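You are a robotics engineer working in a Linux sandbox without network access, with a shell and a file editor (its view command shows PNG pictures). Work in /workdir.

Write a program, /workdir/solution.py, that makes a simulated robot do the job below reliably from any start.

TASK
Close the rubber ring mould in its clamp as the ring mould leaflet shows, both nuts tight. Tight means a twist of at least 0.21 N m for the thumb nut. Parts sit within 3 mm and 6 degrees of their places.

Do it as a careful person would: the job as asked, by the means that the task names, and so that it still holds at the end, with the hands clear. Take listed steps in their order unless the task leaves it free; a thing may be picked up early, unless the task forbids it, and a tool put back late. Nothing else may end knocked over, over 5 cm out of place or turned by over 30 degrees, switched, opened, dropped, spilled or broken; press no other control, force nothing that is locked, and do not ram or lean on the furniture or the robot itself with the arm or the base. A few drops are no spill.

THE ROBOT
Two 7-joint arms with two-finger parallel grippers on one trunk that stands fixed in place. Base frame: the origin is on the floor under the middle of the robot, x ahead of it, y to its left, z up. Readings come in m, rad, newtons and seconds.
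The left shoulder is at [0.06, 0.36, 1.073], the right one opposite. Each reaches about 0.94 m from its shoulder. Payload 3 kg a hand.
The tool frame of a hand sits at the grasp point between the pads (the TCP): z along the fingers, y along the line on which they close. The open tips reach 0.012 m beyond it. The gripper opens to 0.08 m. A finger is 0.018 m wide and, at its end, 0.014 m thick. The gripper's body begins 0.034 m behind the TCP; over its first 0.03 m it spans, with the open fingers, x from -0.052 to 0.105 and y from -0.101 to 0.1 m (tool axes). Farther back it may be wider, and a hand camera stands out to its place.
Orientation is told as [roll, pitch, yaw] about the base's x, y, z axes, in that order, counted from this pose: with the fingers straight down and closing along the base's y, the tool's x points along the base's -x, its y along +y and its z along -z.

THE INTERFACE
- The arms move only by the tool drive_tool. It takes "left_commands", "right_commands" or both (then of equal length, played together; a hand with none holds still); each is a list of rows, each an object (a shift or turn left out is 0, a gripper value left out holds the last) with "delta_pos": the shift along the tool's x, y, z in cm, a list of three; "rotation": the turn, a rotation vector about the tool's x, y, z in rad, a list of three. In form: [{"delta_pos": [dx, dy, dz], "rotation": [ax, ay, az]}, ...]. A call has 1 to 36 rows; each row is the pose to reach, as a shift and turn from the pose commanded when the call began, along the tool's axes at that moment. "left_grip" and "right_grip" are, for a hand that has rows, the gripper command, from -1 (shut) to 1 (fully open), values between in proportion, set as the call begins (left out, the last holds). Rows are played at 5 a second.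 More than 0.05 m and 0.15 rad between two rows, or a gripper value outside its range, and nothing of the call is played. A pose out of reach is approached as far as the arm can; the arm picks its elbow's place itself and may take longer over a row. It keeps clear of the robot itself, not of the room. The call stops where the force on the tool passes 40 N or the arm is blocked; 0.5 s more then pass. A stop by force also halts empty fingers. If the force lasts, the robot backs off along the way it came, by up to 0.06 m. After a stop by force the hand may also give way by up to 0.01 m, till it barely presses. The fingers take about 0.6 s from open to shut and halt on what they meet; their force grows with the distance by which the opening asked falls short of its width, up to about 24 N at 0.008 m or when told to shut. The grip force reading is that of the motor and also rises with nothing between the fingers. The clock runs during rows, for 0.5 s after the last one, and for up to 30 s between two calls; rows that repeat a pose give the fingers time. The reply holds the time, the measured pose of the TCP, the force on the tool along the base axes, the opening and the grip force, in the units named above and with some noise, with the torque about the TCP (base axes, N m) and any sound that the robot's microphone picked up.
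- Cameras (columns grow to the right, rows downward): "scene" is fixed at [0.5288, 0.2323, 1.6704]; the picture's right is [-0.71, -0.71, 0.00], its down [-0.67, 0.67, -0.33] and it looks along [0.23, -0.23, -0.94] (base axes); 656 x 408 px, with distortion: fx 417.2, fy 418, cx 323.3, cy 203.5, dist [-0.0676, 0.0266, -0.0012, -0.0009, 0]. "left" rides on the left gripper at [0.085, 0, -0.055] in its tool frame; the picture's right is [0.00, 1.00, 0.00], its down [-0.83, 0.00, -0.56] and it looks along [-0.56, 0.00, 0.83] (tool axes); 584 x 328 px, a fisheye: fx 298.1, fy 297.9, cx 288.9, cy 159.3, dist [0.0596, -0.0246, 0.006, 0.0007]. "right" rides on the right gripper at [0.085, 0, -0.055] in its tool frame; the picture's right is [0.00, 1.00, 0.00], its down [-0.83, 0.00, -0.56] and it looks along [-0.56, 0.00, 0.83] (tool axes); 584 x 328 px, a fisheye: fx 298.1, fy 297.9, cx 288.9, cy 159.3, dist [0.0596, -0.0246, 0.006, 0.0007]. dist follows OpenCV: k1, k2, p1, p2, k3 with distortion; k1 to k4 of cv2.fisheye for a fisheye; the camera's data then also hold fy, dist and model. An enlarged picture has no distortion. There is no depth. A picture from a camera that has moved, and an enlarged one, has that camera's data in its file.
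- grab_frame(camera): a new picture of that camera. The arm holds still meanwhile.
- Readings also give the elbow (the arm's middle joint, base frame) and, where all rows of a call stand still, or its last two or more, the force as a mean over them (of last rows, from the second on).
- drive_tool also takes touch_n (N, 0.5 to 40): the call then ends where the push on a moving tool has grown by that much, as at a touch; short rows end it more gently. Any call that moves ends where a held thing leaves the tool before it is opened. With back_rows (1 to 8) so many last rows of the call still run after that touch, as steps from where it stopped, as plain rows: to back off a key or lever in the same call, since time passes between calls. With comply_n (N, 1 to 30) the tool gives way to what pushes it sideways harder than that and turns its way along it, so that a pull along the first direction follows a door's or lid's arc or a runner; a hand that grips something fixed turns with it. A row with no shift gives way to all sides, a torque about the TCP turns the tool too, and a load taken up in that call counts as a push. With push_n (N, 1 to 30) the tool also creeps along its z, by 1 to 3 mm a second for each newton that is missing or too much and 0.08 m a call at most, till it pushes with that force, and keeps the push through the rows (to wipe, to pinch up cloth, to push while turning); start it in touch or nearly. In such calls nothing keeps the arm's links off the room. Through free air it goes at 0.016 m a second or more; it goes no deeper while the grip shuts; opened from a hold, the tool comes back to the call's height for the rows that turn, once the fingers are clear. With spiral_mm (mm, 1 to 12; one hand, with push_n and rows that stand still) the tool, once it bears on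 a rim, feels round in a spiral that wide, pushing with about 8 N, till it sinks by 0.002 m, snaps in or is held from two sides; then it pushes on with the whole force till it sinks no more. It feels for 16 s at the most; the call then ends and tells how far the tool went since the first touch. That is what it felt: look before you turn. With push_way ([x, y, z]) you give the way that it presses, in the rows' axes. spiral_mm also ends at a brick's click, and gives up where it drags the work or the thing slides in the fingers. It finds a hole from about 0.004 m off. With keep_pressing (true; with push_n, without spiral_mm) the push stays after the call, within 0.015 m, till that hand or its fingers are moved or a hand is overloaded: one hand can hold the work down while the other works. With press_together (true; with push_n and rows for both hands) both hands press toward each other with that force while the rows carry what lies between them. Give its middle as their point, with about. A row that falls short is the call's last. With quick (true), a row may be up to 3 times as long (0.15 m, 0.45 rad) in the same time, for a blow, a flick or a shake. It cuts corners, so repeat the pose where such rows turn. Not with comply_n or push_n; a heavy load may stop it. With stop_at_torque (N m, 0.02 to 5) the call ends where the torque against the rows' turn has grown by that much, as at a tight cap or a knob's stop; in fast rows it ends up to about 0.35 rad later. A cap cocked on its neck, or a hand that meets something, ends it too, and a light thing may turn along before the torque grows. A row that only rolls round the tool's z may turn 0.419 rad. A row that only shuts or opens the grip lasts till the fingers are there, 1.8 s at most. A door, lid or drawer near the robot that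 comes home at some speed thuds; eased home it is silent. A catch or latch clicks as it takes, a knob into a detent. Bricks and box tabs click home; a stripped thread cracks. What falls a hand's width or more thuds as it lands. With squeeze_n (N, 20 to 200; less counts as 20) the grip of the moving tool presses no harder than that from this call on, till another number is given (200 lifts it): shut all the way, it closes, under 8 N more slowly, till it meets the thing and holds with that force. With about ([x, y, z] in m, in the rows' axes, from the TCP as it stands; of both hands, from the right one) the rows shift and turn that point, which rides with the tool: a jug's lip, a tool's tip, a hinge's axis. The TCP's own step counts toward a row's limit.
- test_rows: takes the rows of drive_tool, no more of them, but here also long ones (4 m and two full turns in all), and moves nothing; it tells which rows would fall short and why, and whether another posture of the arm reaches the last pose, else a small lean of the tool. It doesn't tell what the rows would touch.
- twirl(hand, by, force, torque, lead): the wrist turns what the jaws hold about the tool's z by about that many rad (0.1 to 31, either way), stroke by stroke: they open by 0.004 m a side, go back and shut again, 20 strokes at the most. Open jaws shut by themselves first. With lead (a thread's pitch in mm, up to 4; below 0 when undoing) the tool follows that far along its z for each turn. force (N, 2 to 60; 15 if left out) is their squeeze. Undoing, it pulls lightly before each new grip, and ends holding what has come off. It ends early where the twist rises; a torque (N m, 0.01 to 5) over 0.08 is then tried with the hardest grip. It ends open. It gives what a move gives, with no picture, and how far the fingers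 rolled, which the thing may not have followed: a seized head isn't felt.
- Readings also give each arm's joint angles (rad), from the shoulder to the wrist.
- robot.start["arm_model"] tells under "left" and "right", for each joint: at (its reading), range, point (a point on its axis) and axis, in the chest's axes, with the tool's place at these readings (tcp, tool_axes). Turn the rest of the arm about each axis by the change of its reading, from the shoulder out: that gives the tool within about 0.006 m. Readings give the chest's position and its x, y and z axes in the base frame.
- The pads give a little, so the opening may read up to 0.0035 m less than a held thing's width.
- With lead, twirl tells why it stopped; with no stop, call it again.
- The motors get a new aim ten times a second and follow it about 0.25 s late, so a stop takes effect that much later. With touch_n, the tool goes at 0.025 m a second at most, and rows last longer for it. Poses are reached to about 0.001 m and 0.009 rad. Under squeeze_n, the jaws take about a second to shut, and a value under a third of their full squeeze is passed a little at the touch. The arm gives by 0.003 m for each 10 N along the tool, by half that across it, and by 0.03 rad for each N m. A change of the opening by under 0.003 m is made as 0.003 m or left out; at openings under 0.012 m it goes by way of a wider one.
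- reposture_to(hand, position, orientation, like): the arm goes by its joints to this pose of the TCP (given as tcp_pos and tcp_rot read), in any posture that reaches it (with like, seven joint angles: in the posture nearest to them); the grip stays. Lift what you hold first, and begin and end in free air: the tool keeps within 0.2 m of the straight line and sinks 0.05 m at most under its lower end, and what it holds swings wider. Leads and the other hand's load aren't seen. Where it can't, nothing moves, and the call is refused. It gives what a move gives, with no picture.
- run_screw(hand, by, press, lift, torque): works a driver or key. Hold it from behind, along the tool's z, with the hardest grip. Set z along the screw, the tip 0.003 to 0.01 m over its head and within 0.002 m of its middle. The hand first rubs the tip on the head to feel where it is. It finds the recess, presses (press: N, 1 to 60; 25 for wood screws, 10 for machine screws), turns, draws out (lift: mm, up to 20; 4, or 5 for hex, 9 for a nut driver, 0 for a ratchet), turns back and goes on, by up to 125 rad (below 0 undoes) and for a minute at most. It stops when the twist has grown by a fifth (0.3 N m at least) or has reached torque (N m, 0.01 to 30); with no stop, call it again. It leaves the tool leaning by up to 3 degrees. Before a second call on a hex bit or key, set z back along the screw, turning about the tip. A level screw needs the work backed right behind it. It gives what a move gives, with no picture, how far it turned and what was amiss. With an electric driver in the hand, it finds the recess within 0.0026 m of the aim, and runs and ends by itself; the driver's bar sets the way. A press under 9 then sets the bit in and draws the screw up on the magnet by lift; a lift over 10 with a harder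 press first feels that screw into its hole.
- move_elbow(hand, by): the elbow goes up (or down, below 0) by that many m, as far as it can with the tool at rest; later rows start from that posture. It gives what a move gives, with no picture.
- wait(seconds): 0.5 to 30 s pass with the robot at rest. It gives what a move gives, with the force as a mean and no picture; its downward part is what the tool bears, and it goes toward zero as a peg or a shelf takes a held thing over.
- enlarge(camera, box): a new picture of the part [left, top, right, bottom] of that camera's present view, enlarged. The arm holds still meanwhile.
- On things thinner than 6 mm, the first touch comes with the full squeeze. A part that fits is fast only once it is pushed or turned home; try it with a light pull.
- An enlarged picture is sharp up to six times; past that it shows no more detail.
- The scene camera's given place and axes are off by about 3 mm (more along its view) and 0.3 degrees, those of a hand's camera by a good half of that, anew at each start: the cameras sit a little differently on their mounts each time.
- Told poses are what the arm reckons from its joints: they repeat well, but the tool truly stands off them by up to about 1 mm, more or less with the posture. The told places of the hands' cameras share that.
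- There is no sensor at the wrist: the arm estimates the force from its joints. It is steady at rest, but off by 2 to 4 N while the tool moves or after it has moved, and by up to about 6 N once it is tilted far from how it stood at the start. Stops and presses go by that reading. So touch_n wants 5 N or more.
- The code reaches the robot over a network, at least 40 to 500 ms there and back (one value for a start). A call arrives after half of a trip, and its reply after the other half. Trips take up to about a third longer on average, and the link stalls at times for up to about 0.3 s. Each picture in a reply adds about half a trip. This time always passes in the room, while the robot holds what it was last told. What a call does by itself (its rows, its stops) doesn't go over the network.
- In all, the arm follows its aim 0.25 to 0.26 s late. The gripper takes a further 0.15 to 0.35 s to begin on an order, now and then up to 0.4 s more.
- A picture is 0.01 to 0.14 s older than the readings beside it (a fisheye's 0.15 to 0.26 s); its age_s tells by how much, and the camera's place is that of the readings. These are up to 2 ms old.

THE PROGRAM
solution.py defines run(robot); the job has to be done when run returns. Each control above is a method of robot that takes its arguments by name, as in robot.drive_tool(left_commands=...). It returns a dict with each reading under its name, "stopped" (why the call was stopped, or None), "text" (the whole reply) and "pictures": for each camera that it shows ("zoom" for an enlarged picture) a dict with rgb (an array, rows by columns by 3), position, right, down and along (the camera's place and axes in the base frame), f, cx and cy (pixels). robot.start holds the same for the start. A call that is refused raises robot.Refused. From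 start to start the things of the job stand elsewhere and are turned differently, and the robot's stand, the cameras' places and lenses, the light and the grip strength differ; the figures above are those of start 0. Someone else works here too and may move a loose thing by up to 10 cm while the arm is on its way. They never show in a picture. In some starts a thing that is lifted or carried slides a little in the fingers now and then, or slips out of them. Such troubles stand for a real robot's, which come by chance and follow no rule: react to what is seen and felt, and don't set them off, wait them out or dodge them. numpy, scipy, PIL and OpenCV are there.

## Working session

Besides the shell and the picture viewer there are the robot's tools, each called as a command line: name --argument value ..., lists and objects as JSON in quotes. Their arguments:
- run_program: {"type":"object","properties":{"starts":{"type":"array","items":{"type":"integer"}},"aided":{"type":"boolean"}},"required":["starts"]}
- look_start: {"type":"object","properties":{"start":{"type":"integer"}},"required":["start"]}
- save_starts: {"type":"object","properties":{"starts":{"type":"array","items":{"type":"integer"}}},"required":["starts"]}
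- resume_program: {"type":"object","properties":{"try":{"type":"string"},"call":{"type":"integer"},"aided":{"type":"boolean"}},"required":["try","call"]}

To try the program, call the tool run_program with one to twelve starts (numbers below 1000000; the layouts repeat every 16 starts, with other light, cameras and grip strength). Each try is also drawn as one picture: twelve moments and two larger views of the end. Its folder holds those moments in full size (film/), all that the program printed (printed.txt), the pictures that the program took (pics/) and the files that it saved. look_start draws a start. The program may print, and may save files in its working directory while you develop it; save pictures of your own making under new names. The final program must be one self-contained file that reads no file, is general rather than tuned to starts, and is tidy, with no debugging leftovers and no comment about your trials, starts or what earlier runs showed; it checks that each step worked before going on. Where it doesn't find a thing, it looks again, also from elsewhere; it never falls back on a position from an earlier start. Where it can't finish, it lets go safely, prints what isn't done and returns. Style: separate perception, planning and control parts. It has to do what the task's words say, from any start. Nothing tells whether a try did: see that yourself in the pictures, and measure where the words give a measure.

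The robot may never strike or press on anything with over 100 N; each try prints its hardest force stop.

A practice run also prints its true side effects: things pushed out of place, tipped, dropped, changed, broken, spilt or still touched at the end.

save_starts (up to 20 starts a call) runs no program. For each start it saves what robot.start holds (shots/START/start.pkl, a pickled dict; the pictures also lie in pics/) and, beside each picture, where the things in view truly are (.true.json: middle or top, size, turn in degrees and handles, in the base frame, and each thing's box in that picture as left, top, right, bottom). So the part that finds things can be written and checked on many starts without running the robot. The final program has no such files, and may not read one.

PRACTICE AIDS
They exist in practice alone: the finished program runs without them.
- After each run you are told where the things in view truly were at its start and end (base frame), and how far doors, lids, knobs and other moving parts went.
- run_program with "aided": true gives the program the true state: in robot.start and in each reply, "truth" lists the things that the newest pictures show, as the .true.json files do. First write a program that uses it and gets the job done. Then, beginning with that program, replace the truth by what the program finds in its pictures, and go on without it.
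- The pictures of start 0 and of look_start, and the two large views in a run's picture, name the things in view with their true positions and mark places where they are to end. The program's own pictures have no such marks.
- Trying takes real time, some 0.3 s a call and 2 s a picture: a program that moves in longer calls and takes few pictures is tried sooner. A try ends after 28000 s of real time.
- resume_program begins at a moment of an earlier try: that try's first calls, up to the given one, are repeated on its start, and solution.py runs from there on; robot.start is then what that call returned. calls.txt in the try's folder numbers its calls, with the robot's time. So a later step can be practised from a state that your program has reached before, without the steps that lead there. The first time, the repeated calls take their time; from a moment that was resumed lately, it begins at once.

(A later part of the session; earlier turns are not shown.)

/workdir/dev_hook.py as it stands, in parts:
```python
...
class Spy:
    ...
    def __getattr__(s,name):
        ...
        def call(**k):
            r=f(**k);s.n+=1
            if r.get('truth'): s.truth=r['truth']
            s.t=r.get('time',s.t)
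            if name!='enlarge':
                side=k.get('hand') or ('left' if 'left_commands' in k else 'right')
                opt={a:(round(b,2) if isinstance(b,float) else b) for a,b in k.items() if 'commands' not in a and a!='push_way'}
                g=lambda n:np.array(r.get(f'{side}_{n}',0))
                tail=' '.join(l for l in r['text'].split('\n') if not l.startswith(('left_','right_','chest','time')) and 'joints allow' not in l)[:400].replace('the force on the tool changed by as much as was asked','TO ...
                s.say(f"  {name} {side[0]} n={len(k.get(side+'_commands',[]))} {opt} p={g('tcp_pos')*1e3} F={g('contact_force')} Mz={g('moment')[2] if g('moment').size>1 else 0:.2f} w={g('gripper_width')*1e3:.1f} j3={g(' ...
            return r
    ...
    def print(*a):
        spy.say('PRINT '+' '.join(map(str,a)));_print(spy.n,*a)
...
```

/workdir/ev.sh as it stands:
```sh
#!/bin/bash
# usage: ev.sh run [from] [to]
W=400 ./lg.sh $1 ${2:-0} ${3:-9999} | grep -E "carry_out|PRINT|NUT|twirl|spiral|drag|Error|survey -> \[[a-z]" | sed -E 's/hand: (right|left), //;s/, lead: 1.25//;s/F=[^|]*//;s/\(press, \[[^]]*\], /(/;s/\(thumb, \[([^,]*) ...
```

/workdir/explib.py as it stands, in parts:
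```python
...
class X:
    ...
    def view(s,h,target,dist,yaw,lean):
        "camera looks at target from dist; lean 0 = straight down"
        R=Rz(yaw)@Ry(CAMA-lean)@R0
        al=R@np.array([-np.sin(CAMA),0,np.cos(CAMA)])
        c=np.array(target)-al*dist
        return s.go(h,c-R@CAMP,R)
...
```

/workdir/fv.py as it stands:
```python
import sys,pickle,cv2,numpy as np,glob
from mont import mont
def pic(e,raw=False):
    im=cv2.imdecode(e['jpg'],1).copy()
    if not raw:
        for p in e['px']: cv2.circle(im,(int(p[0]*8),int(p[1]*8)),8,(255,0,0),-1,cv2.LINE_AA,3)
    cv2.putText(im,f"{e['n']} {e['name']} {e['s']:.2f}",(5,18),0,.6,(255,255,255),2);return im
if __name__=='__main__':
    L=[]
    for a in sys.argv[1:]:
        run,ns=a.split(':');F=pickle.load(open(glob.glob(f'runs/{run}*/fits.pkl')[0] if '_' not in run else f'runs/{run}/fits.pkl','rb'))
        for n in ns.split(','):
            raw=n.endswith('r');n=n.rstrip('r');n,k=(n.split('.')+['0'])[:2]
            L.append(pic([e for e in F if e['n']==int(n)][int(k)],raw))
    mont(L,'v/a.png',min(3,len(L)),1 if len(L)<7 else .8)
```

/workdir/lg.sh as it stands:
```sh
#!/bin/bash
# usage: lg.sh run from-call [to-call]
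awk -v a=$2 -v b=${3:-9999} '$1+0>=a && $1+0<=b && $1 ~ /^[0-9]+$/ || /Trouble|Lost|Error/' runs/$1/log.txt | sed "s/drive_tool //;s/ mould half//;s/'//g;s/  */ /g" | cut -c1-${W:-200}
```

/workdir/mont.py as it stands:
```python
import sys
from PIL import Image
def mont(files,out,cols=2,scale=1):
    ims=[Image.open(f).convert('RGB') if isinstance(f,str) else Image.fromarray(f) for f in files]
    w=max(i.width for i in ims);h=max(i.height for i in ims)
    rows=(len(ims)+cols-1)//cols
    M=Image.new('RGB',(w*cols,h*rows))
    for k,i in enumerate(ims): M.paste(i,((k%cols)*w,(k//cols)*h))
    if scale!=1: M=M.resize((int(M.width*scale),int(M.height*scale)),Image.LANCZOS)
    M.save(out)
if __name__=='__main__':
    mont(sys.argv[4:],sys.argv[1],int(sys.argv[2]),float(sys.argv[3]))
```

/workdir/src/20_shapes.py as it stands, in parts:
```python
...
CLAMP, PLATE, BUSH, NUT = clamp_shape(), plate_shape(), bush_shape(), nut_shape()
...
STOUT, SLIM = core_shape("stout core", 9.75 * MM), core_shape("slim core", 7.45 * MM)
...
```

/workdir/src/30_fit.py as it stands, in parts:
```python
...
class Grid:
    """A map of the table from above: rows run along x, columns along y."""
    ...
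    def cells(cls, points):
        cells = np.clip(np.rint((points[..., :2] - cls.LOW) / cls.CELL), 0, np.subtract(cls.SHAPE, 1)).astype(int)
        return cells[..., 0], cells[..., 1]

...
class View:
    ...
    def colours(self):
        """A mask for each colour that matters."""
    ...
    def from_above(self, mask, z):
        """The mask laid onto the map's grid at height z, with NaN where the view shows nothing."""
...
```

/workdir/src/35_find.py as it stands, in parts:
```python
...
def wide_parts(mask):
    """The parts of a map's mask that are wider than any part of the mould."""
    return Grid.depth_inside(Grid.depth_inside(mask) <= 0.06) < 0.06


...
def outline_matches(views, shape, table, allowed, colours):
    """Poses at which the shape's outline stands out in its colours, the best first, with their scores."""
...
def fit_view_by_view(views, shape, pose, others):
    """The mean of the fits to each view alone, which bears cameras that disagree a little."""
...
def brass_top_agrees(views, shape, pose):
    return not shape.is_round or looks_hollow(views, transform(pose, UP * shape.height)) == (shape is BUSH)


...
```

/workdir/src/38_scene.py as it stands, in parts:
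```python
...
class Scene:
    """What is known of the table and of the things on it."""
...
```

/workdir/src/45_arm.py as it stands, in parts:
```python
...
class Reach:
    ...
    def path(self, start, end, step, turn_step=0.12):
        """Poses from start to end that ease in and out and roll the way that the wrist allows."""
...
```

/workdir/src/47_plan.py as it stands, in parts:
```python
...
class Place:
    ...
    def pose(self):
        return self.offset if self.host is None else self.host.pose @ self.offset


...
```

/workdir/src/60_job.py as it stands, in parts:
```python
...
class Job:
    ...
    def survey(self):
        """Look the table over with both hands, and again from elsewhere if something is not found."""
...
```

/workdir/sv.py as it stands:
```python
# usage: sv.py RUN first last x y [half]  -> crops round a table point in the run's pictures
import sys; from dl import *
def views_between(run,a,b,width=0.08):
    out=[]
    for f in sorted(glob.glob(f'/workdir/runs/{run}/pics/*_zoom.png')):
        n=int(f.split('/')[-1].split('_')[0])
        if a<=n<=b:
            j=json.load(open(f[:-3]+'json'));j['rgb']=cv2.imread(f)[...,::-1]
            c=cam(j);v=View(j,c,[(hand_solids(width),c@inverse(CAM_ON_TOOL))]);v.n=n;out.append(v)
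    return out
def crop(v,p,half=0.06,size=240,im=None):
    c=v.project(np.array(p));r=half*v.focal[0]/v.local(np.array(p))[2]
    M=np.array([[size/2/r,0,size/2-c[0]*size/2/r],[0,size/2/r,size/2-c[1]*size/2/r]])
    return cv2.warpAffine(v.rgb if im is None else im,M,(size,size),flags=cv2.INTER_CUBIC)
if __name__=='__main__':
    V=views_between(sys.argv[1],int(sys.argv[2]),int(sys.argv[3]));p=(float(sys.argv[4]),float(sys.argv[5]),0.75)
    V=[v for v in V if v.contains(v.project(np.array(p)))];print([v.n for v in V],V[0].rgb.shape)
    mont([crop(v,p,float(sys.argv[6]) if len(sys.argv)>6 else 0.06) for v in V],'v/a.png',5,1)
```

```bash
cd /workdir; sed -i 's/| grep -E "carry_out/| sed -E "s\/stops so far: [0-9]+, the hardest at [0-9]+ N\/\/" | grep -E "carry_out/' ev.sh; sed -i "s/if not l.startswith(('left_','right_','chest','time'))/if not l.startswith(('left_','right_','chest','time','stops so far'))/" dev_hook.py
cat > mv.sh <<'EOF'
#!/bin/bash
W=300 ./lg.sh $1 $2 $3 | grep -v -E "grip: 1.0| fit " | sed -E 's/Mz=[^ ]* //;s/j3=[^|]*//;s/stopped in row//;s/\((left|right) hand\)//;s/stops so far: [0-9]+, the hardest at [0-9]+ N//' | cut -c1-${W:-150}
EOF
chmod +x mv.sh; for r in runs/022_*; do echo $r; grep -E "MEAS|carry_out|passed its limit|PRINT" $r/log.txt | awk '/carry_out/{y=($4=="yellow")} y' | sed -E 's/  */ /g;s/drive_tool.*passed its limit.*/FORCE STOP/' | grep -E "MEAS|FORCE" | cut -c1-90 | head -${N:-9}; done; python fv.py 022_start44:51 022_start44:56 022_start44:63 022_start44:84
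```

```text
runs/022_start32
 71 198 MEAS slid=[ 0. -0.6 -0.9] off=[-0.1 0.1 19.9] r=[-0.2 -0.2 0.2]
 75 204 MEAS slid=[0.1 0. 0.3] off=[ 1. -0.9 0.5] r=[ 1. -0.5 -0.4]
runs/022_start33
152 369 MEAS slid=[ 0.4 0.2 -0.1] off=[ 0.1 -0.1 20.2] r=[-0.1 -0.3 -0. ]
156 374 MEAS slid=[-0.2 -0.2 0.1] off=[ 0.9 -0.9 1.3] r=[-0.1 0.3 -0.1]
runs/022_start37
runs/022_start40
 44 105 MEAS slid=[ 0. 0.3 -0.4] off=[ 0.5 0.4 19.6] r=[-0.5 0.1 0.1]
 48 109 MEAS slid=[ 0.2 0. -0.1] off=[ 0.2 -0.4 5.7] r=[-0.5 0.3 -0. ]
 54 116 MEAS slid=[ 0.2 -0.2 0.2] off=[-0.2 -1.3 5.7] r=[-0.8 0.4 -0.4]
 62 125 MEAS slid=[0.1 0.6 0.2] off=[1.4 1.7 5.3] r=[ 1. -0.4 0.3]
 68 132 MEAS slid=[-0.1 -0.7 -0.1] off=[ 2. -1.9 6.1] r=[-0.1 -0.1 0.3]
 74 139 FORCE STOP
 76 141 MEAS slid=[-0.2 0.2 -1. ] off=[-1.3 1.6 1.2] r=[-0.2 -0. 0.3]
runs/022_start41
 72 174 MEAS slid=[0.2 0. 0.2] off=[-0.1 -0.1 15. ] r=[0.1 0.4 0.1]
 88 202 MEAS slid=[-0.2 0.6 0.3] off=[-0.1 0.5 20.7] r=[-0.1 -0.1 -0.2]
 92 206 MEAS slid=[ 0.1 0. -0. ] off=[ 0.9 -0.8 4.5] r=[-1.4 0. -0.6]
 98 212 MEAS slid=[ 0.2 -0.2 0. ] off=[ 1. -2. 5.] r=[-0.8 -0. -0.2]
104 220 MEAS slid=[0.1 0.3 0.3] off=[1. 0.9 0.6] r=[-0.2 0. -0.3]
runs/022_start43
 72 182 MEAS slid=[0. 0. 0.5] off=[-0. 0.6 20.8] r=[ 0.1 -0.1 0.3]
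 77 189 MEAS slid=[ 0.1 0.3 -0.1] off=[-0.2 0.3 0.7] r=[-0.2 0. -0.1]
runs/022_start44
 51 115 MEAS slid=[-0.1 -1.3 -3.2] off=[-0.1 -1.8 16.7] r=[-7.1 -0.1 -0.2]
 56 121 MEAS slid=[-0.1 0.5 0.2] off=[0.2 0.9 3.8] r=[3.2 0.2 0.1]
 63 128 MEAS slid=[-0.1 -0.5 -0.1] off=[ 0.1 -2. 5.6] r=[-0.6 0. -0.4]
 70 136 MEAS slid=[-0.1 0.6 0.5] off=[0.3 2.3 4.4] r=[2.1 0.1 0.5]
 76 142 MEAS slid=[-0.1 0.3 0.2] off=[1.6 0.9 4.8] r=[1.9 0.2 0.3]
 84 151 MEAS slid=[-0.2 0.3 -0.2] off=[-1. 0.3 3.9] r=[2.7 0.1 0.2]
112 213 MEAS slid=[-0.3 -0.6 -0.1] off=[ 0.2 -1. 19.9] r=[-2. -0.4 0.2]
116 217 MEAS slid=[-0.2 -0.1 0.1] off=[0.5 0.9 4.9] r=[1.3 0.2 0.5]
123 225 MEAS slid=[ 0. 0.2 -0.1] off=[ 0.4 -1.6 5.5] r=[-0.9 0.1 -0.3]
```

View /workdir/v/a.png

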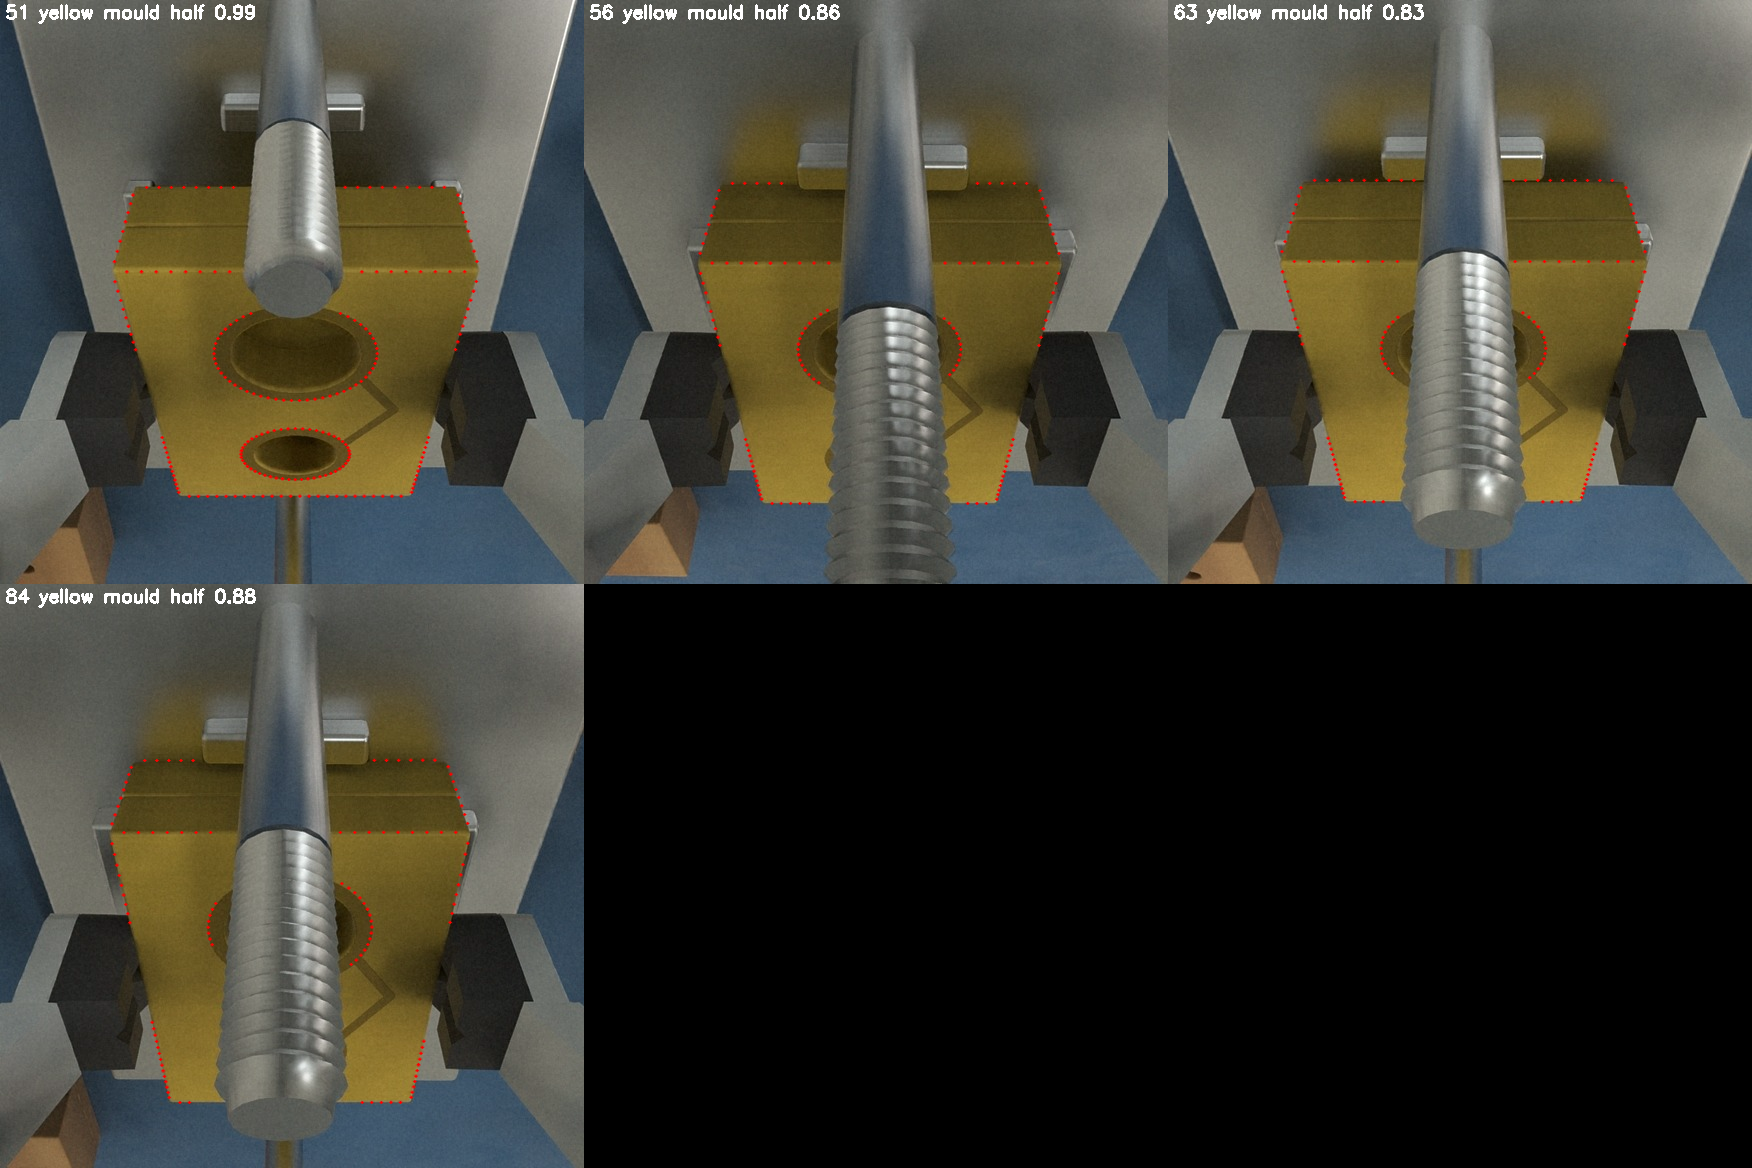

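```bash
cd /workdir; grep -E "MEAS|carry_out|PRINT|push_n" runs/022_start41/log.txt | awk '$1>=140 && $1<=230' | sed -E 's/  */ /g;s/Mz=.*//;s/drive_tool//' | cut -c1-110; echo; ./lg.sh 022_start33 186 194 | cut -c1-130 | awk '!/ fit /||c++<3'; for r in runs/022_*; do grep -E "MEAS|carry_out" $r/log.txt | awk -v r=${r: -2} '/carry_out/{if(n)printf "%s:%d ",nm,n-1; nm=substr($4,1,3);n=0;next}{n++}END{print nm":"n-1, r}'; done
```

```text
140 272  l n=5 {'push_n': 12.0} p=[725.3 78.5 783.8] F=[-4.5 3.1 11.5] 
141 272 MEAS slid=[-0.4 -1.6 -0.6] off=[ 0.5 -1.8 -0.7] r=[-1.1 0.1 -0. ]
145 278 carry_out pink mould half left cost=0.8 host=yellow mould half tilt=0.00
155 300 MEAS slid=[-0. -0.2 -0.2] off=[-0.4 -0.3 29.9] r=[-0. 0. -0.4]
158 304  l n=5 {'push_n': 12.0} p=[726.1 62.1 795.5] F=[-3.7 2.2 10.1] 
159 304 MEAS slid=[-0.2 -0.1 -0.1] off=[ 0.5 -0.7 13.3] r=[-0.4 -0.1 -0.7]
164 311  l n=5 {'push_n': 12.0} p=[726.1 61.5 795.5] F=[-1.7 2.9 11.1] 
165 311 MEAS slid=[-0. 0.2 0.2] off=[ 0.4 -1.2 13.7] r=[-0.2 -0.1 0.2]
170 318  l n=5 {'push_n': 12.0} p=[726.2 63. 795.7] F=[-5.2 0.7 12.6] 
171 318 MEAS slid=[0.2 0.1 0.2] off=[ 0.7 0.5 14. ] r=[-0.6 -0. 0.3]
177 326  l n=5 {'push_n': 12.0} p=[727.3 62.7 796.6] F=[-4.2 0.9 10.9] 
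178 326 MEAS slid=[ 0.1 -0. -0.1] off=[ 1.8 0.1 14.8] r=[-0.2 0. -0.1]
183 333  l n=5 {'push_n': 12.0} p=[725.6 61.9 795.4] F=[-2.5 4.3 10.2] 
184 333 MEAS slid=[-0.3 2.9 2. ] off=[-0.2 2.3 15.5] r=[ 0.8 -0.2 -0.4]
186 336 PRINT Set back: the pink mould half does not go home.
201 373 carry_out pink mould half left cost=0.8 host=yellow mould half tilt=0.00
212 398 MEAS slid=[ 0. -0.2 -0.2] off=[ 0.1 -0.5 29.4] r=[-0.2 -0.1 -0.3]
215 402  l n=5 {'push_n': 12.0} p=[725.8 62.6 782.4] F=[-5.2 2.6 16.3] 
216 402 MEAS slid=[-0.2 2.4 1.6] off=[1. 2.5 1.3] r=[ 1. -0.1 0.2]
220 408 carry_out pressure plate left cost=0.1 host=clamp tilt=0.00
230 424 MEAS slid=[-0.4 -0. -0. ] off=[ 0.4 0.1 42.6] r=[-0.2 0.2 0.1]

186 427 r n=12 {} p=[622.9 68.4 863.6] F=[-0.7 -0.6 -0.3] Mz=0.00 w=13.9 j3=0.58 j7=0.54 ez=1.24 | 
187 427 fit clamp v1 sup=0.93 d=[ 0.4 -0.1 -0. ] r=[-0. -0. -0.1] err=[0.2 0.1 0.2] -0.2
187 427 fit clamp v1 sup=0.93 d=[ 0. -0. 0.] r=[0. 0. 0.] err=[0.2 0.1 0.2] -0.2
187 427 fit yellow v1 sup=0.96 d=[-0. 0. -0.] r=[ 0. 0. -0.] err=[-0.4 -0.1 0.3] -0.1
188 429 r n=7 {} p=[645.7 13.9 805.1] F=[-0.8 1.1 1.6] Mz=-0.05 w=13.9 j3=0.52 j7=0.49 ez=1.22 | 
189 429 MEAS slid=[-0.5 -0.3 0.4] off=[ 0.1 -0.3 22.7] r=[-0.3 0.4 0.1]
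189 429 push_home 
190 431 r n=3 {} p=[645.2 13.7 793.8] F=[ 0.5 1.6 -1. ] Mz=0.04 w=13.9 j3=0.53 j7=0.51 ez=1.21 | 
191 432 r n=4 {touch_n: 7.0} p=[645.6 13.4 782.9] F=[0.1 1.6 1. ] Mz=-0.02 w=13.9 j3=0.52 j7=0.51 ez=1.20 | stopped in row 4 (righ
192 434 r n=5 {push_n: 12.0} p=[645.8 13.6 782.6] F=[-4.7 -1.7 13.3] Mz=-0.02 w=13.9 j3=0.52 j7=0.51 ez=1.20 | 
193 434 PRINT Set back: the slim core has shifted in the fingers.
193 434 put_back 
194 437 r n=9 {} p=[645.4 13.7 843.3] F=[-0.2 0.4 -1. ] Mz=-0.16 w=13.9 j3=0.56 j7=0.48 ez=1.24 | 
cla:0 thu:0 yel:1 sto:1 sli:1 pin:1 pre:1 thu:1 thu:1 spr:1 32
yel:1 sto:1 sli:0 sli:1 pin:1 pre:1 thu:1 thu:1 spr:1 33
cla:-1 37
yel:5 sto:-1 40
pin:0 yel:0 yel:3 sto:1 sli:1 pin:5 pin:1 pre:1 thu:1 thu:1 spr:3 41
spr:0 yel:1 sto:1 sli:1 pin:2 pre:1 thu:1 thu:1 43
yel:5 yel:4 sto:1 sli:1 pin:1 pre:1 thu:1 thu:1 spr:2 44
```

```bash
cd /workdir; cat fv.py; grep -E "^ *(14[45]|15[3-9]|193) .* fit " runs/022_start41/log.txt | cut -c1-130 | sed 's/  */ /g' | awk 'c++<22'; grep -E "^ *193 .* fit " runs/022_start33/log.txt | cut -c1-130 | sed 's/  */ /g' | awk 'c++<4'; python fv.py 022_start41:155r 022_start41:159r 022_start33:193r; python - <<'EOF'
import cv2
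a=cv2.imread('/workdir/v/a.png');cv2.imwrite('/workdir/v/a.png',cv2.resize(a,None,fx=.75,fy=.75,interpolation=cv2.INTER_AREA))
EOF
```

```text
import sys,pickle,cv2,numpy as np,glob
from mont import mont
def pic(e,raw=False):
    im=cv2.imdecode(e['jpg'],1).copy()
    if not raw:
        for p in e['px']: cv2.circle(im,(int(p[0]*8),int(p[1]*8)),8,(255,0,0),-1,cv2.LINE_AA,3)
    cv2.putText(im,f"{e['n']} {e['name']} {e['s']:.2f}",(5,18),0,.6,(255,255,255),2);return im
if __name__=='__main__':
    L=[]
    for a in sys.argv[1:]:
        run,ns=a.split(':');F=pickle.load(open(glob.glob(f'runs/{run}*/fits.pkl')[0] if '_' not in run else f'runs/{run}/fits.pkl','rb'))
        for n in ns.split(','):
            raw=n.endswith('r');n=n.rstrip('r');n,k=(n.split('.')+['0'])[:2]
            L.append(pic([e for e in F if e['n']==int(n)][int(k)],raw))
    mont(L,'v/a.png',min(3,len(L)),1 if len(L)<7 else .8)
145 278 fit clamp v1 sup=0.82 d=[ 0.1 -0.1 -0.2] r=[-0. 0. -0.1] err=[ 0. -0.3 -0.1] -0.6
145 278 fit clamp v1 sup=0.92 d=[-0. 0.1 -0.1] r=[-0. -0. -0.] err=[-0. -0.2 -0.2] -0.6
145 278 fit yellow mould half v1 sup=0.99 d=[ 0.2 -0.2 0. ] r=[ 0. -0. -0.2] err=[0.6 0.3 0. ] -0.6
145 278 fit stout core v1 sup=0.89 d=[0. 0. 0.] r=[-0. -0. -0.] err=[0.1 0.2 0.6] 0.0
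145 278 fit slim core v1 sup=0.83 d=[ 0.5 -0.6 0. ] r=[-0. 0. 0.] err=[ 0.1 -0.2 0.5] 0.0
153 297 fit clamp v1 sup=0.93 d=[-0.1 -0.2 0.1] r=[0. 0. 0.] err=[-0.1 -0.3 -0.1] -0.6
153 297 fit clamp v1 sup=0.91 d=[ 0.1 -0. 0.1] r=[-0. 0. 0.] err=[-0. -0.4 -0.1] -0.5
153 297 fit yellow mould half v1 sup=0.98 d=[-0.2 0. -0. ] r=[ 0. -0. 0.] err=[0.3 0.2 0.1] -0.5
153 297 fit stout core v1 sup=0.90 d=[-0. 0. 0.] r=[ 0. -0. -0.] err=[-0.1 0. 0.7] 0.0
153 297 fit slim core v1 sup=0.89 d=[0. 0.1 0. ] r=[ 0. -0. -0.] err=[ 0. -0.3 0.6] 0.0
155 300 fit pink mould half v1 sup=0.97 d=[-0. -0.2 -0.2] r=[ 0.1 0.1 -0. ] err=[ 0.1 -0.1 -0.1] -0.6
155 300 fit clamp v1 sup=0.89 d=[ 0.1 0.1 -0.2] r=[ 0. -0. 0.3] err=[ 0.1 -0.3 -0.2] -0.3
155 300 fit clamp v1 sup=0.92 d=[-0.2 0.3 -0.2] r=[ 0. -0. -0.2] err=[-0.1 0. -0.4] -0.4
159 304 fit pink mould half v1 sup=1.00 d=[-0.2 -0.1 -0.1] r=[-0.1 -0. -0. ] err=[-0.1 0.6 -0.7] 0.3
159 304 fit clamp v1 sup=0.75 d=[-0. -0.1 0. ] r=[0. 0. 0.3] err=[-0.1 -0. -0.4] -0.2
159 304 fit clamp v1 sup=0.75 d=[-0. 0.1 0. ] r=[ 0. -0. -0.] err=[-0.1 0. -0.3] -0.2
193 434 fit slim core v1 sup=0.00 d=[0. 0. 0.] r=[0. 0. 0.] err=[ 0.3 -0.6 1. ] 0.0
193 434 fit slim core v1 sup=0.00 d=[0. 0. 0.] r=[0. 0. 0.] err=[ 0.3 -0.6 -2. ] 0.0
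193 434 fit slim core v1 sup=0.00 d=[0. 0. 0.] r=[0. 0. 0.] err=[ 0.3 -0.6 -5. ] 0.0
193 434 fit slim core v1 sup=0.00 d=[0. 0. 0.] r=[0. 0. 0.] err=[ 0.3 -0.6 4. ] 0.0
```

View /workdir/v/a.png

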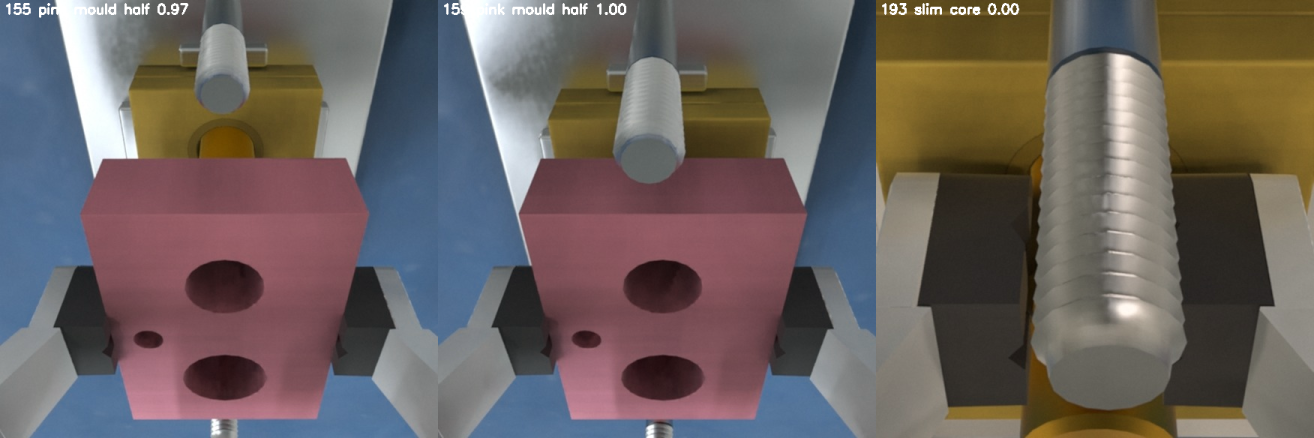

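```bash
cd /workdir; cat > /tmp/b.py <<'EOF'
import sys; sys.path.insert(0,'/workdir')
from sv import *
V=views_between('022_start43',0,13)
sc=Scene();print([t.name for t in sc.survey(V)],sc.table)
for sh in (STOUT,SLIM,BUSH):
    for g,score in outline_matches(V,sh,sc.table,True,['gold']):
        p,s=fit_view_by_view(V,sh,g,());print(sh.name,g[:2,3]*1e3,round(score,2),p[:3,3]*1e3,round(s,2),brass_top_agrees(V,sh,p))
print([(t.name,t.pose[:2,3]*1e3) for t in sc.parts if t.pose is not None])
bare = np.fmax.reduce([view.from_above(view.colours["table"], sc.table) for view in V]) > 0.5
off_paper = ~wide_parts(~bare);print(off_paper[Grid.cells(np.array([.571,.056]))])
EOF
python /tmp/b.py
```

```text
['slim core'] 0.7442577505536071
stout core [616. 206.] 0.82 [615.42 206.27 744.2 ] 0.84 True
stout core [514. -34.] 0.62 [514.39 -34.86 744.25] 0.53 False
stout core [1140. -246.] 0.53 [1134.22 -248.36  744.25] 0.36 True
stout core [1138.  410.] 0.53 [1148.71  412.86  744.27] 0.42 True
stout core [1140.  310.] 0.53 [1139.67  309.76  744.2 ] 0.67 True
slim core [616. 206.] 0.74 [617.75 206.41 744.28] 0.43 True
slim core [514. -34.] 0.72 [515.26 -34.93 744.2 ] 0.77 False
slim core [1138. -244.] 0.54 [1135.13 -246.23  744.26] 0.39 True
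slim core [1138.  408.] 0.52 [1143.33  411.93  744.25] 0.7 True
slim core [1138. -170.] 0.52 [1135.1  -169.47  744.21] 0.75 True
sprue bush [614. 204.] 0.73 [614.3  205.22 744.3 ] 0.46 False
sprue bush [514. -34.] 0.69 [513.76 -33.44 744.21] 0.58 True
sprue bush [872. 148.] 0.53 [870.87 148.78 744.25] 0.42 True
sprue bush [1124. -242.] 0.51 [1124.45 -242.21  744.25] 0.3 False
sprue bush [1124.  306.] 0.51 [1111.78  301.76  744.26] 0.49 False
[('yellow mould half', array([725.69, 226.57])), ('stout core', array([615.42, 206.27])), ('pink mould half', array([ 760.38, -159.86])), ('pressure plate', array([501.17,  20.35])), ('thumb nut', array([ 509.37, -198.14])), ('thumb nut', array([585.78, -43.65])), ('sprue bush', array([513.77, -33.3 ]))]
True
```

```bash
cd /workdir && ls && wc -l src/*.py && cat build.sh && cat src/00_head.py src/10_geometry.py src/20_shapes.py
```

```text
__pycache__
build.sh
dev_collect.py
dev_hook.py
dev_survey.py
dims.py
dims2.py
dl.py
ed.py
ev.sh
exp.sh
explib.py
fv.py
grid.py
lg.sh
mont.py
mv.sh
pics
resume.py
runs
shots
solution.py
src
start0
sv.py
v
   23 src/00_head.py
  164 src/10_geometry.py
  137 src/20_shapes.py
  237 src/30_fit.py
  122 src/35_find.py
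  209 src/38_scene.py
   67 src/45_arm.py
  291 src/47_plan.py
   51 src/48_views.py
  152 src/50_hand.py
  340 src/60_job.py
 1793 total
#!/bin/bash
cd /workdir
cat src/*.py > solution.py
if [ "$1" != final ]; then cat dev_hook.py >> solution.py; fi
python -m py_compile solution.py
"""Close the rubber ring mould in its clamp, in the order of the leaflet.

The file has five parts: geometry, the shapes of the things, perception, planning and control.
Lengths are in metres, poses are 4 x 4 matrices, and a part's origin is the middle of its underside.
"""
import copy
import itertools
from contextlib import contextmanager
from dataclasses import dataclass, field, replace
from functools import cached_property, lru_cache

import cv2
import numpy as np
from scipy import ndimage
from scipy.spatial.transform import Rotation

MM = 0.001


class Trouble(Exception):
    """A step did not work out."""


# ======================================================================================
# Geometry
# ======================================================================================

UP = np.array([0.0, 0.0, 1.0])
FINGERS_DOWN = np.diag([-1.0, 1.0, -1.0])


def rotation(vector):
    return Rotation.from_rotvec(vector).as_matrix()


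def rotation_vector(matrix):
    return Rotation.from_matrix(matrix[:3, :3]).as_rotvec()


def make_pose(position=(0, 0, 0), axes=np.eye(3)):
    pose = np.eye(4)
    pose[:3, :3] = axes
    pose[:3, 3] = position
    return pose


def flat_pose(x=0.0, y=0.0, z=0.0, yaw=0.0):
    return make_pose((x, y, z), rotation(UP * yaw))


def tool_axes(yaw, tilt=0.0):
    """Fingers down, turned by yaw, then tipped away from the camera's side by tilt."""
    return rotation(UP * yaw) @ rotation([0, -tilt, 0]) @ FINGERS_DOWN


def inverse(pose):
    return make_pose(-pose[:3, :3].T @ pose[:3, 3], pose[:3, :3].T)


def transform(pose, points):
    return np.asarray(points) @ pose[:3, :3].T + pose[:3, 3]


def shifted(pose, shift):
    return make_pose(pose[:3, 3] + shift, pose[:3, :3])


def raised(pose, height):
    return shifted(pose, UP * height)


def nudged(pose, step):
    """The pose shifted by step[:3] and turned about its own origin by step[3:]."""
    return make_pose(pose[:3, 3] + step[:3], rotation(step[3:]) @ pose[:3, :3])


def yaw_of(pose):
    return float(np.arctan2(pose[1, 0], pose[0, 0]))


def lean_of(pose):
    return float(np.arccos(np.clip(pose[2, 2], -1, 1)))


def wrapped(angle, period=2 * np.pi):
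    return (angle + period / 2) % period - period / 2


def unit(vectors):
    return vectors / np.maximum(np.linalg.norm(vectors, axis=-1, keepdims=True), 1e-12)


def swing_between(start, end):
    """The rotation vector of the shortest turn that takes one direction to another."""
    axis = np.cross(start, end)
    return unit(axis) * np.arctan2(np.linalg.norm(axis), start @ end)


def slab_span(start, step, low, high):
    """The stretch of start + t * step that lies between low and high."""
    step = np.where(np.abs(step) < 1e-12, 1e-12, step)
    first, second = (low - start) / step, (high - start) / step
    return np.minimum(first, second), np.maximum(first, second)


@dataclass
class Box:
    low: tuple
    high: tuple

    def distance(self, points):
        beyond = np.maximum(self.low - points, points - self.high)
        return np.linalg.norm(np.maximum(beyond, 0), axis=-1) + np.minimum(beyond.max(-1), 0)

    def hides(self, eye, points, margin):
        enter, leave = slab_span(eye, points - eye, np.subtract(self.low, margin), np.add(self.high, margin))
        return np.maximum(enter.max(-1), 0) < np.minimum(leave.min(-1), 1)

    def grown(self, margin):
        return Box(np.subtract(self.low, margin), np.add(self.high, margin))

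    def skin(self, spacing):
        ticks = [np.linspace(a, b, int(np.ceil((b - a) / spacing)) + 1) for a, b in zip(self.low, self.high)]
        points = np.stack(np.meshgrid(*ticks), -1).reshape(-1, 3)
        return points[self.distance(points) > -1e-6]


@dataclass
class Cylinder:
    radius: float
    bottom: float
    top: float
    centre: tuple = (0.0, 0.0)

    def distance(self, points):
        beyond = np.stack([np.linalg.norm(points[..., :2] - self.centre, axis=-1) - self.radius,
                           np.maximum(self.bottom - points[..., 2], points[..., 2] - self.top)], -1)
        return np.linalg.norm(np.maximum(beyond, 0), axis=-1) + np.minimum(beyond.max(-1), 0)

    def hides(self, eye, points, margin):
        start, step = eye[:2] - self.centre, points - eye
        square = np.maximum((step[:, :2] ** 2).sum(-1), 1e-12)
        nearest = -(step[:, :2] @ start) / square
        inside = nearest ** 2 - (start @ start - (self.radius + margin) ** 2) / square
        half = np.sqrt(np.maximum(inside, 0))
        enter, leave = slab_span(eye[2], step[:, 2], self.bottom - margin, self.top + margin)
        enter, leave = np.maximum(enter, nearest - half), np.minimum(leave, nearest + half)
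        return (inside > 0) & (np.maximum(enter, 0) < np.minimum(leave, 1))

    def grown(self, margin):
        return Cylinder(self.radius + margin, self.bottom - margin, self.top + margin, self.centre)

    def skin(self, spacing):
        levels = np.linspace(self.bottom, self.top, int(np.ceil((self.top - self.bottom) / spacing)) + 1)
        return np.concatenate([circle(self.radius, z, self.centre, 12)[:, :3] for z in levels])

    def flanks(self, eye):
        """The two lines along which the side passes out of sight."""
        towards = eye[:2] - self.centre
        spread = np.arccos(min(self.radius / max(np.linalg.norm(towards), 1e-9), 1.0))
        angles = np.arctan2(towards[1], towards[0]) + np.array([-spread, spread])
        feet = self.centre + self.radius * np.stack([np.cos(angles), np.sin(angles)], -1)
        return np.concatenate([line((*foot, self.bottom), (*foot, self.top), 1 * MM) for foot in feet])


def line(start, end, spacing=2 * MM):
    """Samples of a straight edge: each row holds a point and the edge's direction there."""
    start, end = np.array(start), np.array(end)
    count = max(2, int(np.linalg.norm(end - start) / spacing))
    points = start + (np.arange(count)[:, None] + 1) / (count + 1) * (end - start)
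    return np.hstack([points, np.tile(unit(end - start), (count, 1))])


def circle(radius, z, centre=(0.0, 0.0), count=40):
    angles = np.arange(count) * 2 * np.pi / count
    cos, sin, one = np.cos(angles), np.sin(angles), np.ones(count)
    return np.stack([centre[0] + radius * cos, centre[1] + radius * sin, z * one, -sin, cos, 0 * one], -1)


def polygon(corners, z):
    return np.concatenate([line((*a, z), (*b, z)) for a, b in zip(corners, np.roll(corners, -1, 0))])


def rectangle(length, width):
    return np.array([(1, 1), (-1, 1), (-1, -1), (1, -1)]) * (length / 2, width / 2)


# ======================================================================================
# The shapes of the parts and of the hand
# ======================================================================================

@dataclass(eq=False)
class Shape:
    """A part: its solids, the edges that a picture shows of it, and points on its top face.

    It looks the same after a turn by period, is gripped across width, and has the given outline
    from the height of its waist up to its top. Riders are other shapes, with their poses, that move with it.
    """

    name: str
    colour: str
    height: float
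    solids: list
    edges: np.ndarray
    face: np.ndarray
    round_sides: list = field(default_factory=list)
    period: float = 2 * np.pi
    width: float = 0.0
    outline: np.ndarray = None
    waist: float = 0.0
    riders: tuple = ()
    soft: bool = False

    @property
    def is_round(self):
        return self.period == 0

    @property
    def radius(self):
        return float(np.linalg.norm(self.edges[:, :2], axis=1).max())

    def squeezed_to(self, opening):
        """The shape as it is between the fingers: a rubber block gets narrower."""
        if not self.soft:
            return self
        scale = np.array([1, opening / self.width, 1])
        return replace(self, edges=self.edges * np.tile(scale, 2), solids=[Box(box.low * scale, box.high * scale) for box in self.solids])


def block(length, width, bottom, top, x=0.0, y=0.0):
    return Box((x - length / 2, y - width / 2, bottom), (x + length / 2, y + width / 2, top))


BASE_TOP, RIB_TOP, STUD_TOP = 12 * MM, 17 * MM, 72 * MM
HALF_HEIGHT, BORE_DEPTH, PLATE_HEIGHT, STEM_LENGTH = 16 * MM, 8 * MM, 8 * MM, 20 * MM
STUDS = [(56 * MM, 0.0), (-56 * MM, 0.0)]
STOUT_BORE, SLIM_BORE, SPRUE = (16 * MM, 0.0), (-17 * MM, 0.0), (0.0, -17 * MM)
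PLATE_TOP = BASE_TOP + 2 * HALF_HEIGHT + PLATE_HEIGHT
THREAD_PITCH, THREAD_START = 1.25 * MM, PLATE_TOP + 7.3 * MM


def face_points(xs, ys, z):
    return np.array([(x * MM, y * MM, z) for x in xs for y in ys])


def clamp_shape():
    ribs = [block(48 * MM, 5 * MM, BASE_TOP, RIB_TOP, y=side * 28.5 * MM) for side in (1, -1)]
    ribs += [block(5 * MM, 24 * MM, BASE_TOP, RIB_TOP, x=side * 39.5 * MM) for side in (1, -1)]
    studs = [Cylinder(3.95 * MM, BASE_TOP, STUD_TOP - 1 * MM, centre) for centre in STUDS]
    edges = [polygon(rectangle(149.4 * MM, 89.4 * MM), BASE_TOP - 0.6 * MM)]
    edges += [circle(3 * MM, STUD_TOP, centre, 14) for centre in STUDS]
    return Shape("clamp", "steel", BASE_TOP, [block(149.6 * MM, 89.6 * MM, 0, BASE_TOP - 0.5 * MM)] + ribs + studs,
                 np.concatenate(edges), face_points((-68, -45, -20, 20, 45, 68), (-39, 39), BASE_TOP),
                 [Cylinder(3.95 * MM, 22 * MM, STUD_TOP - 2 * MM, centre) for centre in STUDS], np.pi, 62 * MM,
                 rectangle(150 * MM, 90 * MM), BASE_TOP)


def half_shape(name, colour, bevel, circles):
    corners = rectangle(72 * MM, 50 * MM)
    edges = [polygon(rectangle(72 * MM - bevel, 50 * MM - bevel), HALF_HEIGHT - bevel / 3), polygon(corners, bevel)]
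    edges += [line((*corner, 0), (*corner, HALF_HEIGHT)) for corner in corners * (1 - bevel / 0.08)]
    edges += [circle(radius * MM, HALF_HEIGHT, centre, int(4 * radius + 8)) for radius, centre in circles]
    return Shape(name, colour, HALF_HEIGHT, [block(72 * MM, 50 * MM, 0, HALF_HEIGHT)], np.concatenate(edges),
                 face_points((-31, -16, 16, 31), (-20, 20), HALF_HEIGHT), width=50 * MM, outline=corners, waist=3 * MM, soft=True)


def plate_shape():
    edges = [polygon(rectangle(140 * MM, 52 * MM), PLATE_HEIGHT)]
    edges += [circle(4.6 * MM, PLATE_HEIGHT, centre, 28) for centre in STUDS]
    edges += [circle(3.8 * MM, PLATE_HEIGHT, (0.0, side * SPRUE[1]), 24) for side in (1, -1)]
    return Shape("pressure plate", "steel", PLATE_HEIGHT, [block(140 * MM, 52 * MM, 0, PLATE_HEIGHT)],
                 np.concatenate(edges), face_points((-64, -40, -18, 18, 40, 64), (-19, 19), PLATE_HEIGHT),
                 period=np.pi, width=52 * MM, outline=rectangle(140 * MM, 52 * MM), waist=PLATE_HEIGHT)


def core_shape(name, radius):
    height, chamfer = 23 * MM, 1.35 * MM
    body = Cylinder(radius, chamfer, height - chamfer)
    edges = [circle(radius, body.top), circle(radius - 1.18 * MM, height), circle(radius, body.bottom)]
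    return Shape(name, "gold", height, [body, Cylinder(radius - 1.18 * MM, 0, height)], np.concatenate(edges),
                 circle(radius / 2, height, count=6)[:, :3], [body], 0, 2 * radius, circle(radius, 0)[:, :2], 10 * MM)


def bush_shape():
    height = 34 * MM
    head, stem = Cylinder(8 * MM, STEM_LENGTH, height), Cylinder(2.8 * MM, 0, STEM_LENGTH)
    edges = [circle(8 * MM, height), circle(6.14 * MM, height), circle(8 * MM, STEM_LENGTH), circle(2.8 * MM, 0, count=16)]
    return Shape("sprue bush", "gold", height, [head, stem], np.concatenate(edges),
                 circle(7 * MM, height, count=8)[:, :3], [head, stem], 0, 16 * MM, circle(8 * MM, 0)[:, :2], 24 * MM)


def nut_shape():
    height, collar = 15 * MM, 5 * MM
    corners = circle(15 * MM, 0, count=12)[:, :2]
    edges = [polygon(corners, height), polygon(corners, collar), circle(4.22 * MM, height, count=28)]
    return Shape("thumb nut", "black", height, [Cylinder(14.6 * MM, collar, height), Cylinder(10 * MM, 0, collar)],
                 np.concatenate(edges), circle(10 * MM, height, count=8)[:, :3], period=np.pi / 6, width=29 * MM,
                 outline=corners, waist=collar + 2 * MM)


CLAMP, PLATE, BUSH, NUT = clamp_shape(), plate_shape(), bush_shape(), nut_shape()
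YELLOW = half_shape("yellow mould half", "gold", 0.3 * MM, [(12.8, STOUT_BORE), (10.54, SLIM_BORE)])
PINK = half_shape("pink mould half", "pink", 0.0, [(10.04, STOUT_BORE), (7.76, SLIM_BORE), (3.18, SPRUE)])
STOUT, SLIM = core_shape("stout core", 9.75 * MM), core_shape("slim core", 7.45 * MM)

FINGER_TIP = 12 * MM
FULL_OPENING = 80 * MM
HAND_BODY = [Box((-22 * MM, -101 * MM, -112 * MM), (22 * MM, 101 * MM, -34 * MM)),
             Box((-53 * MM, -18 * MM, -82 * MM), (-22 * MM, 18 * MM, -44 * MM)),
             Cylinder(46 * MM, -220 * MM, -100 * MM)]
HAND_CAMERA = Box((74 * MM, -14 * MM, -84 * MM), (109 * MM, 14 * MM, -48 * MM))


def hand_solids(opening):
    """The fingers and the hand's body in the tool's frame."""
    half = opening / 2
    fingers = []
    for side in (1, -1):
        fingers.append(block(19 * MM, 15 * MM, -9 * MM, FINGER_TIP, y=side * (half + 7 * MM)))
        fingers.append(block(21 * MM, 17 * MM, -21 * MM, -9 * MM, y=side * (half + 13.5 * MM)))
        fingers.append(block(21 * MM, 17 * MM, -34 * MM, -21 * MM, y=side * (half + 18 * MM)))
    return fingers + HAND_BODY
```

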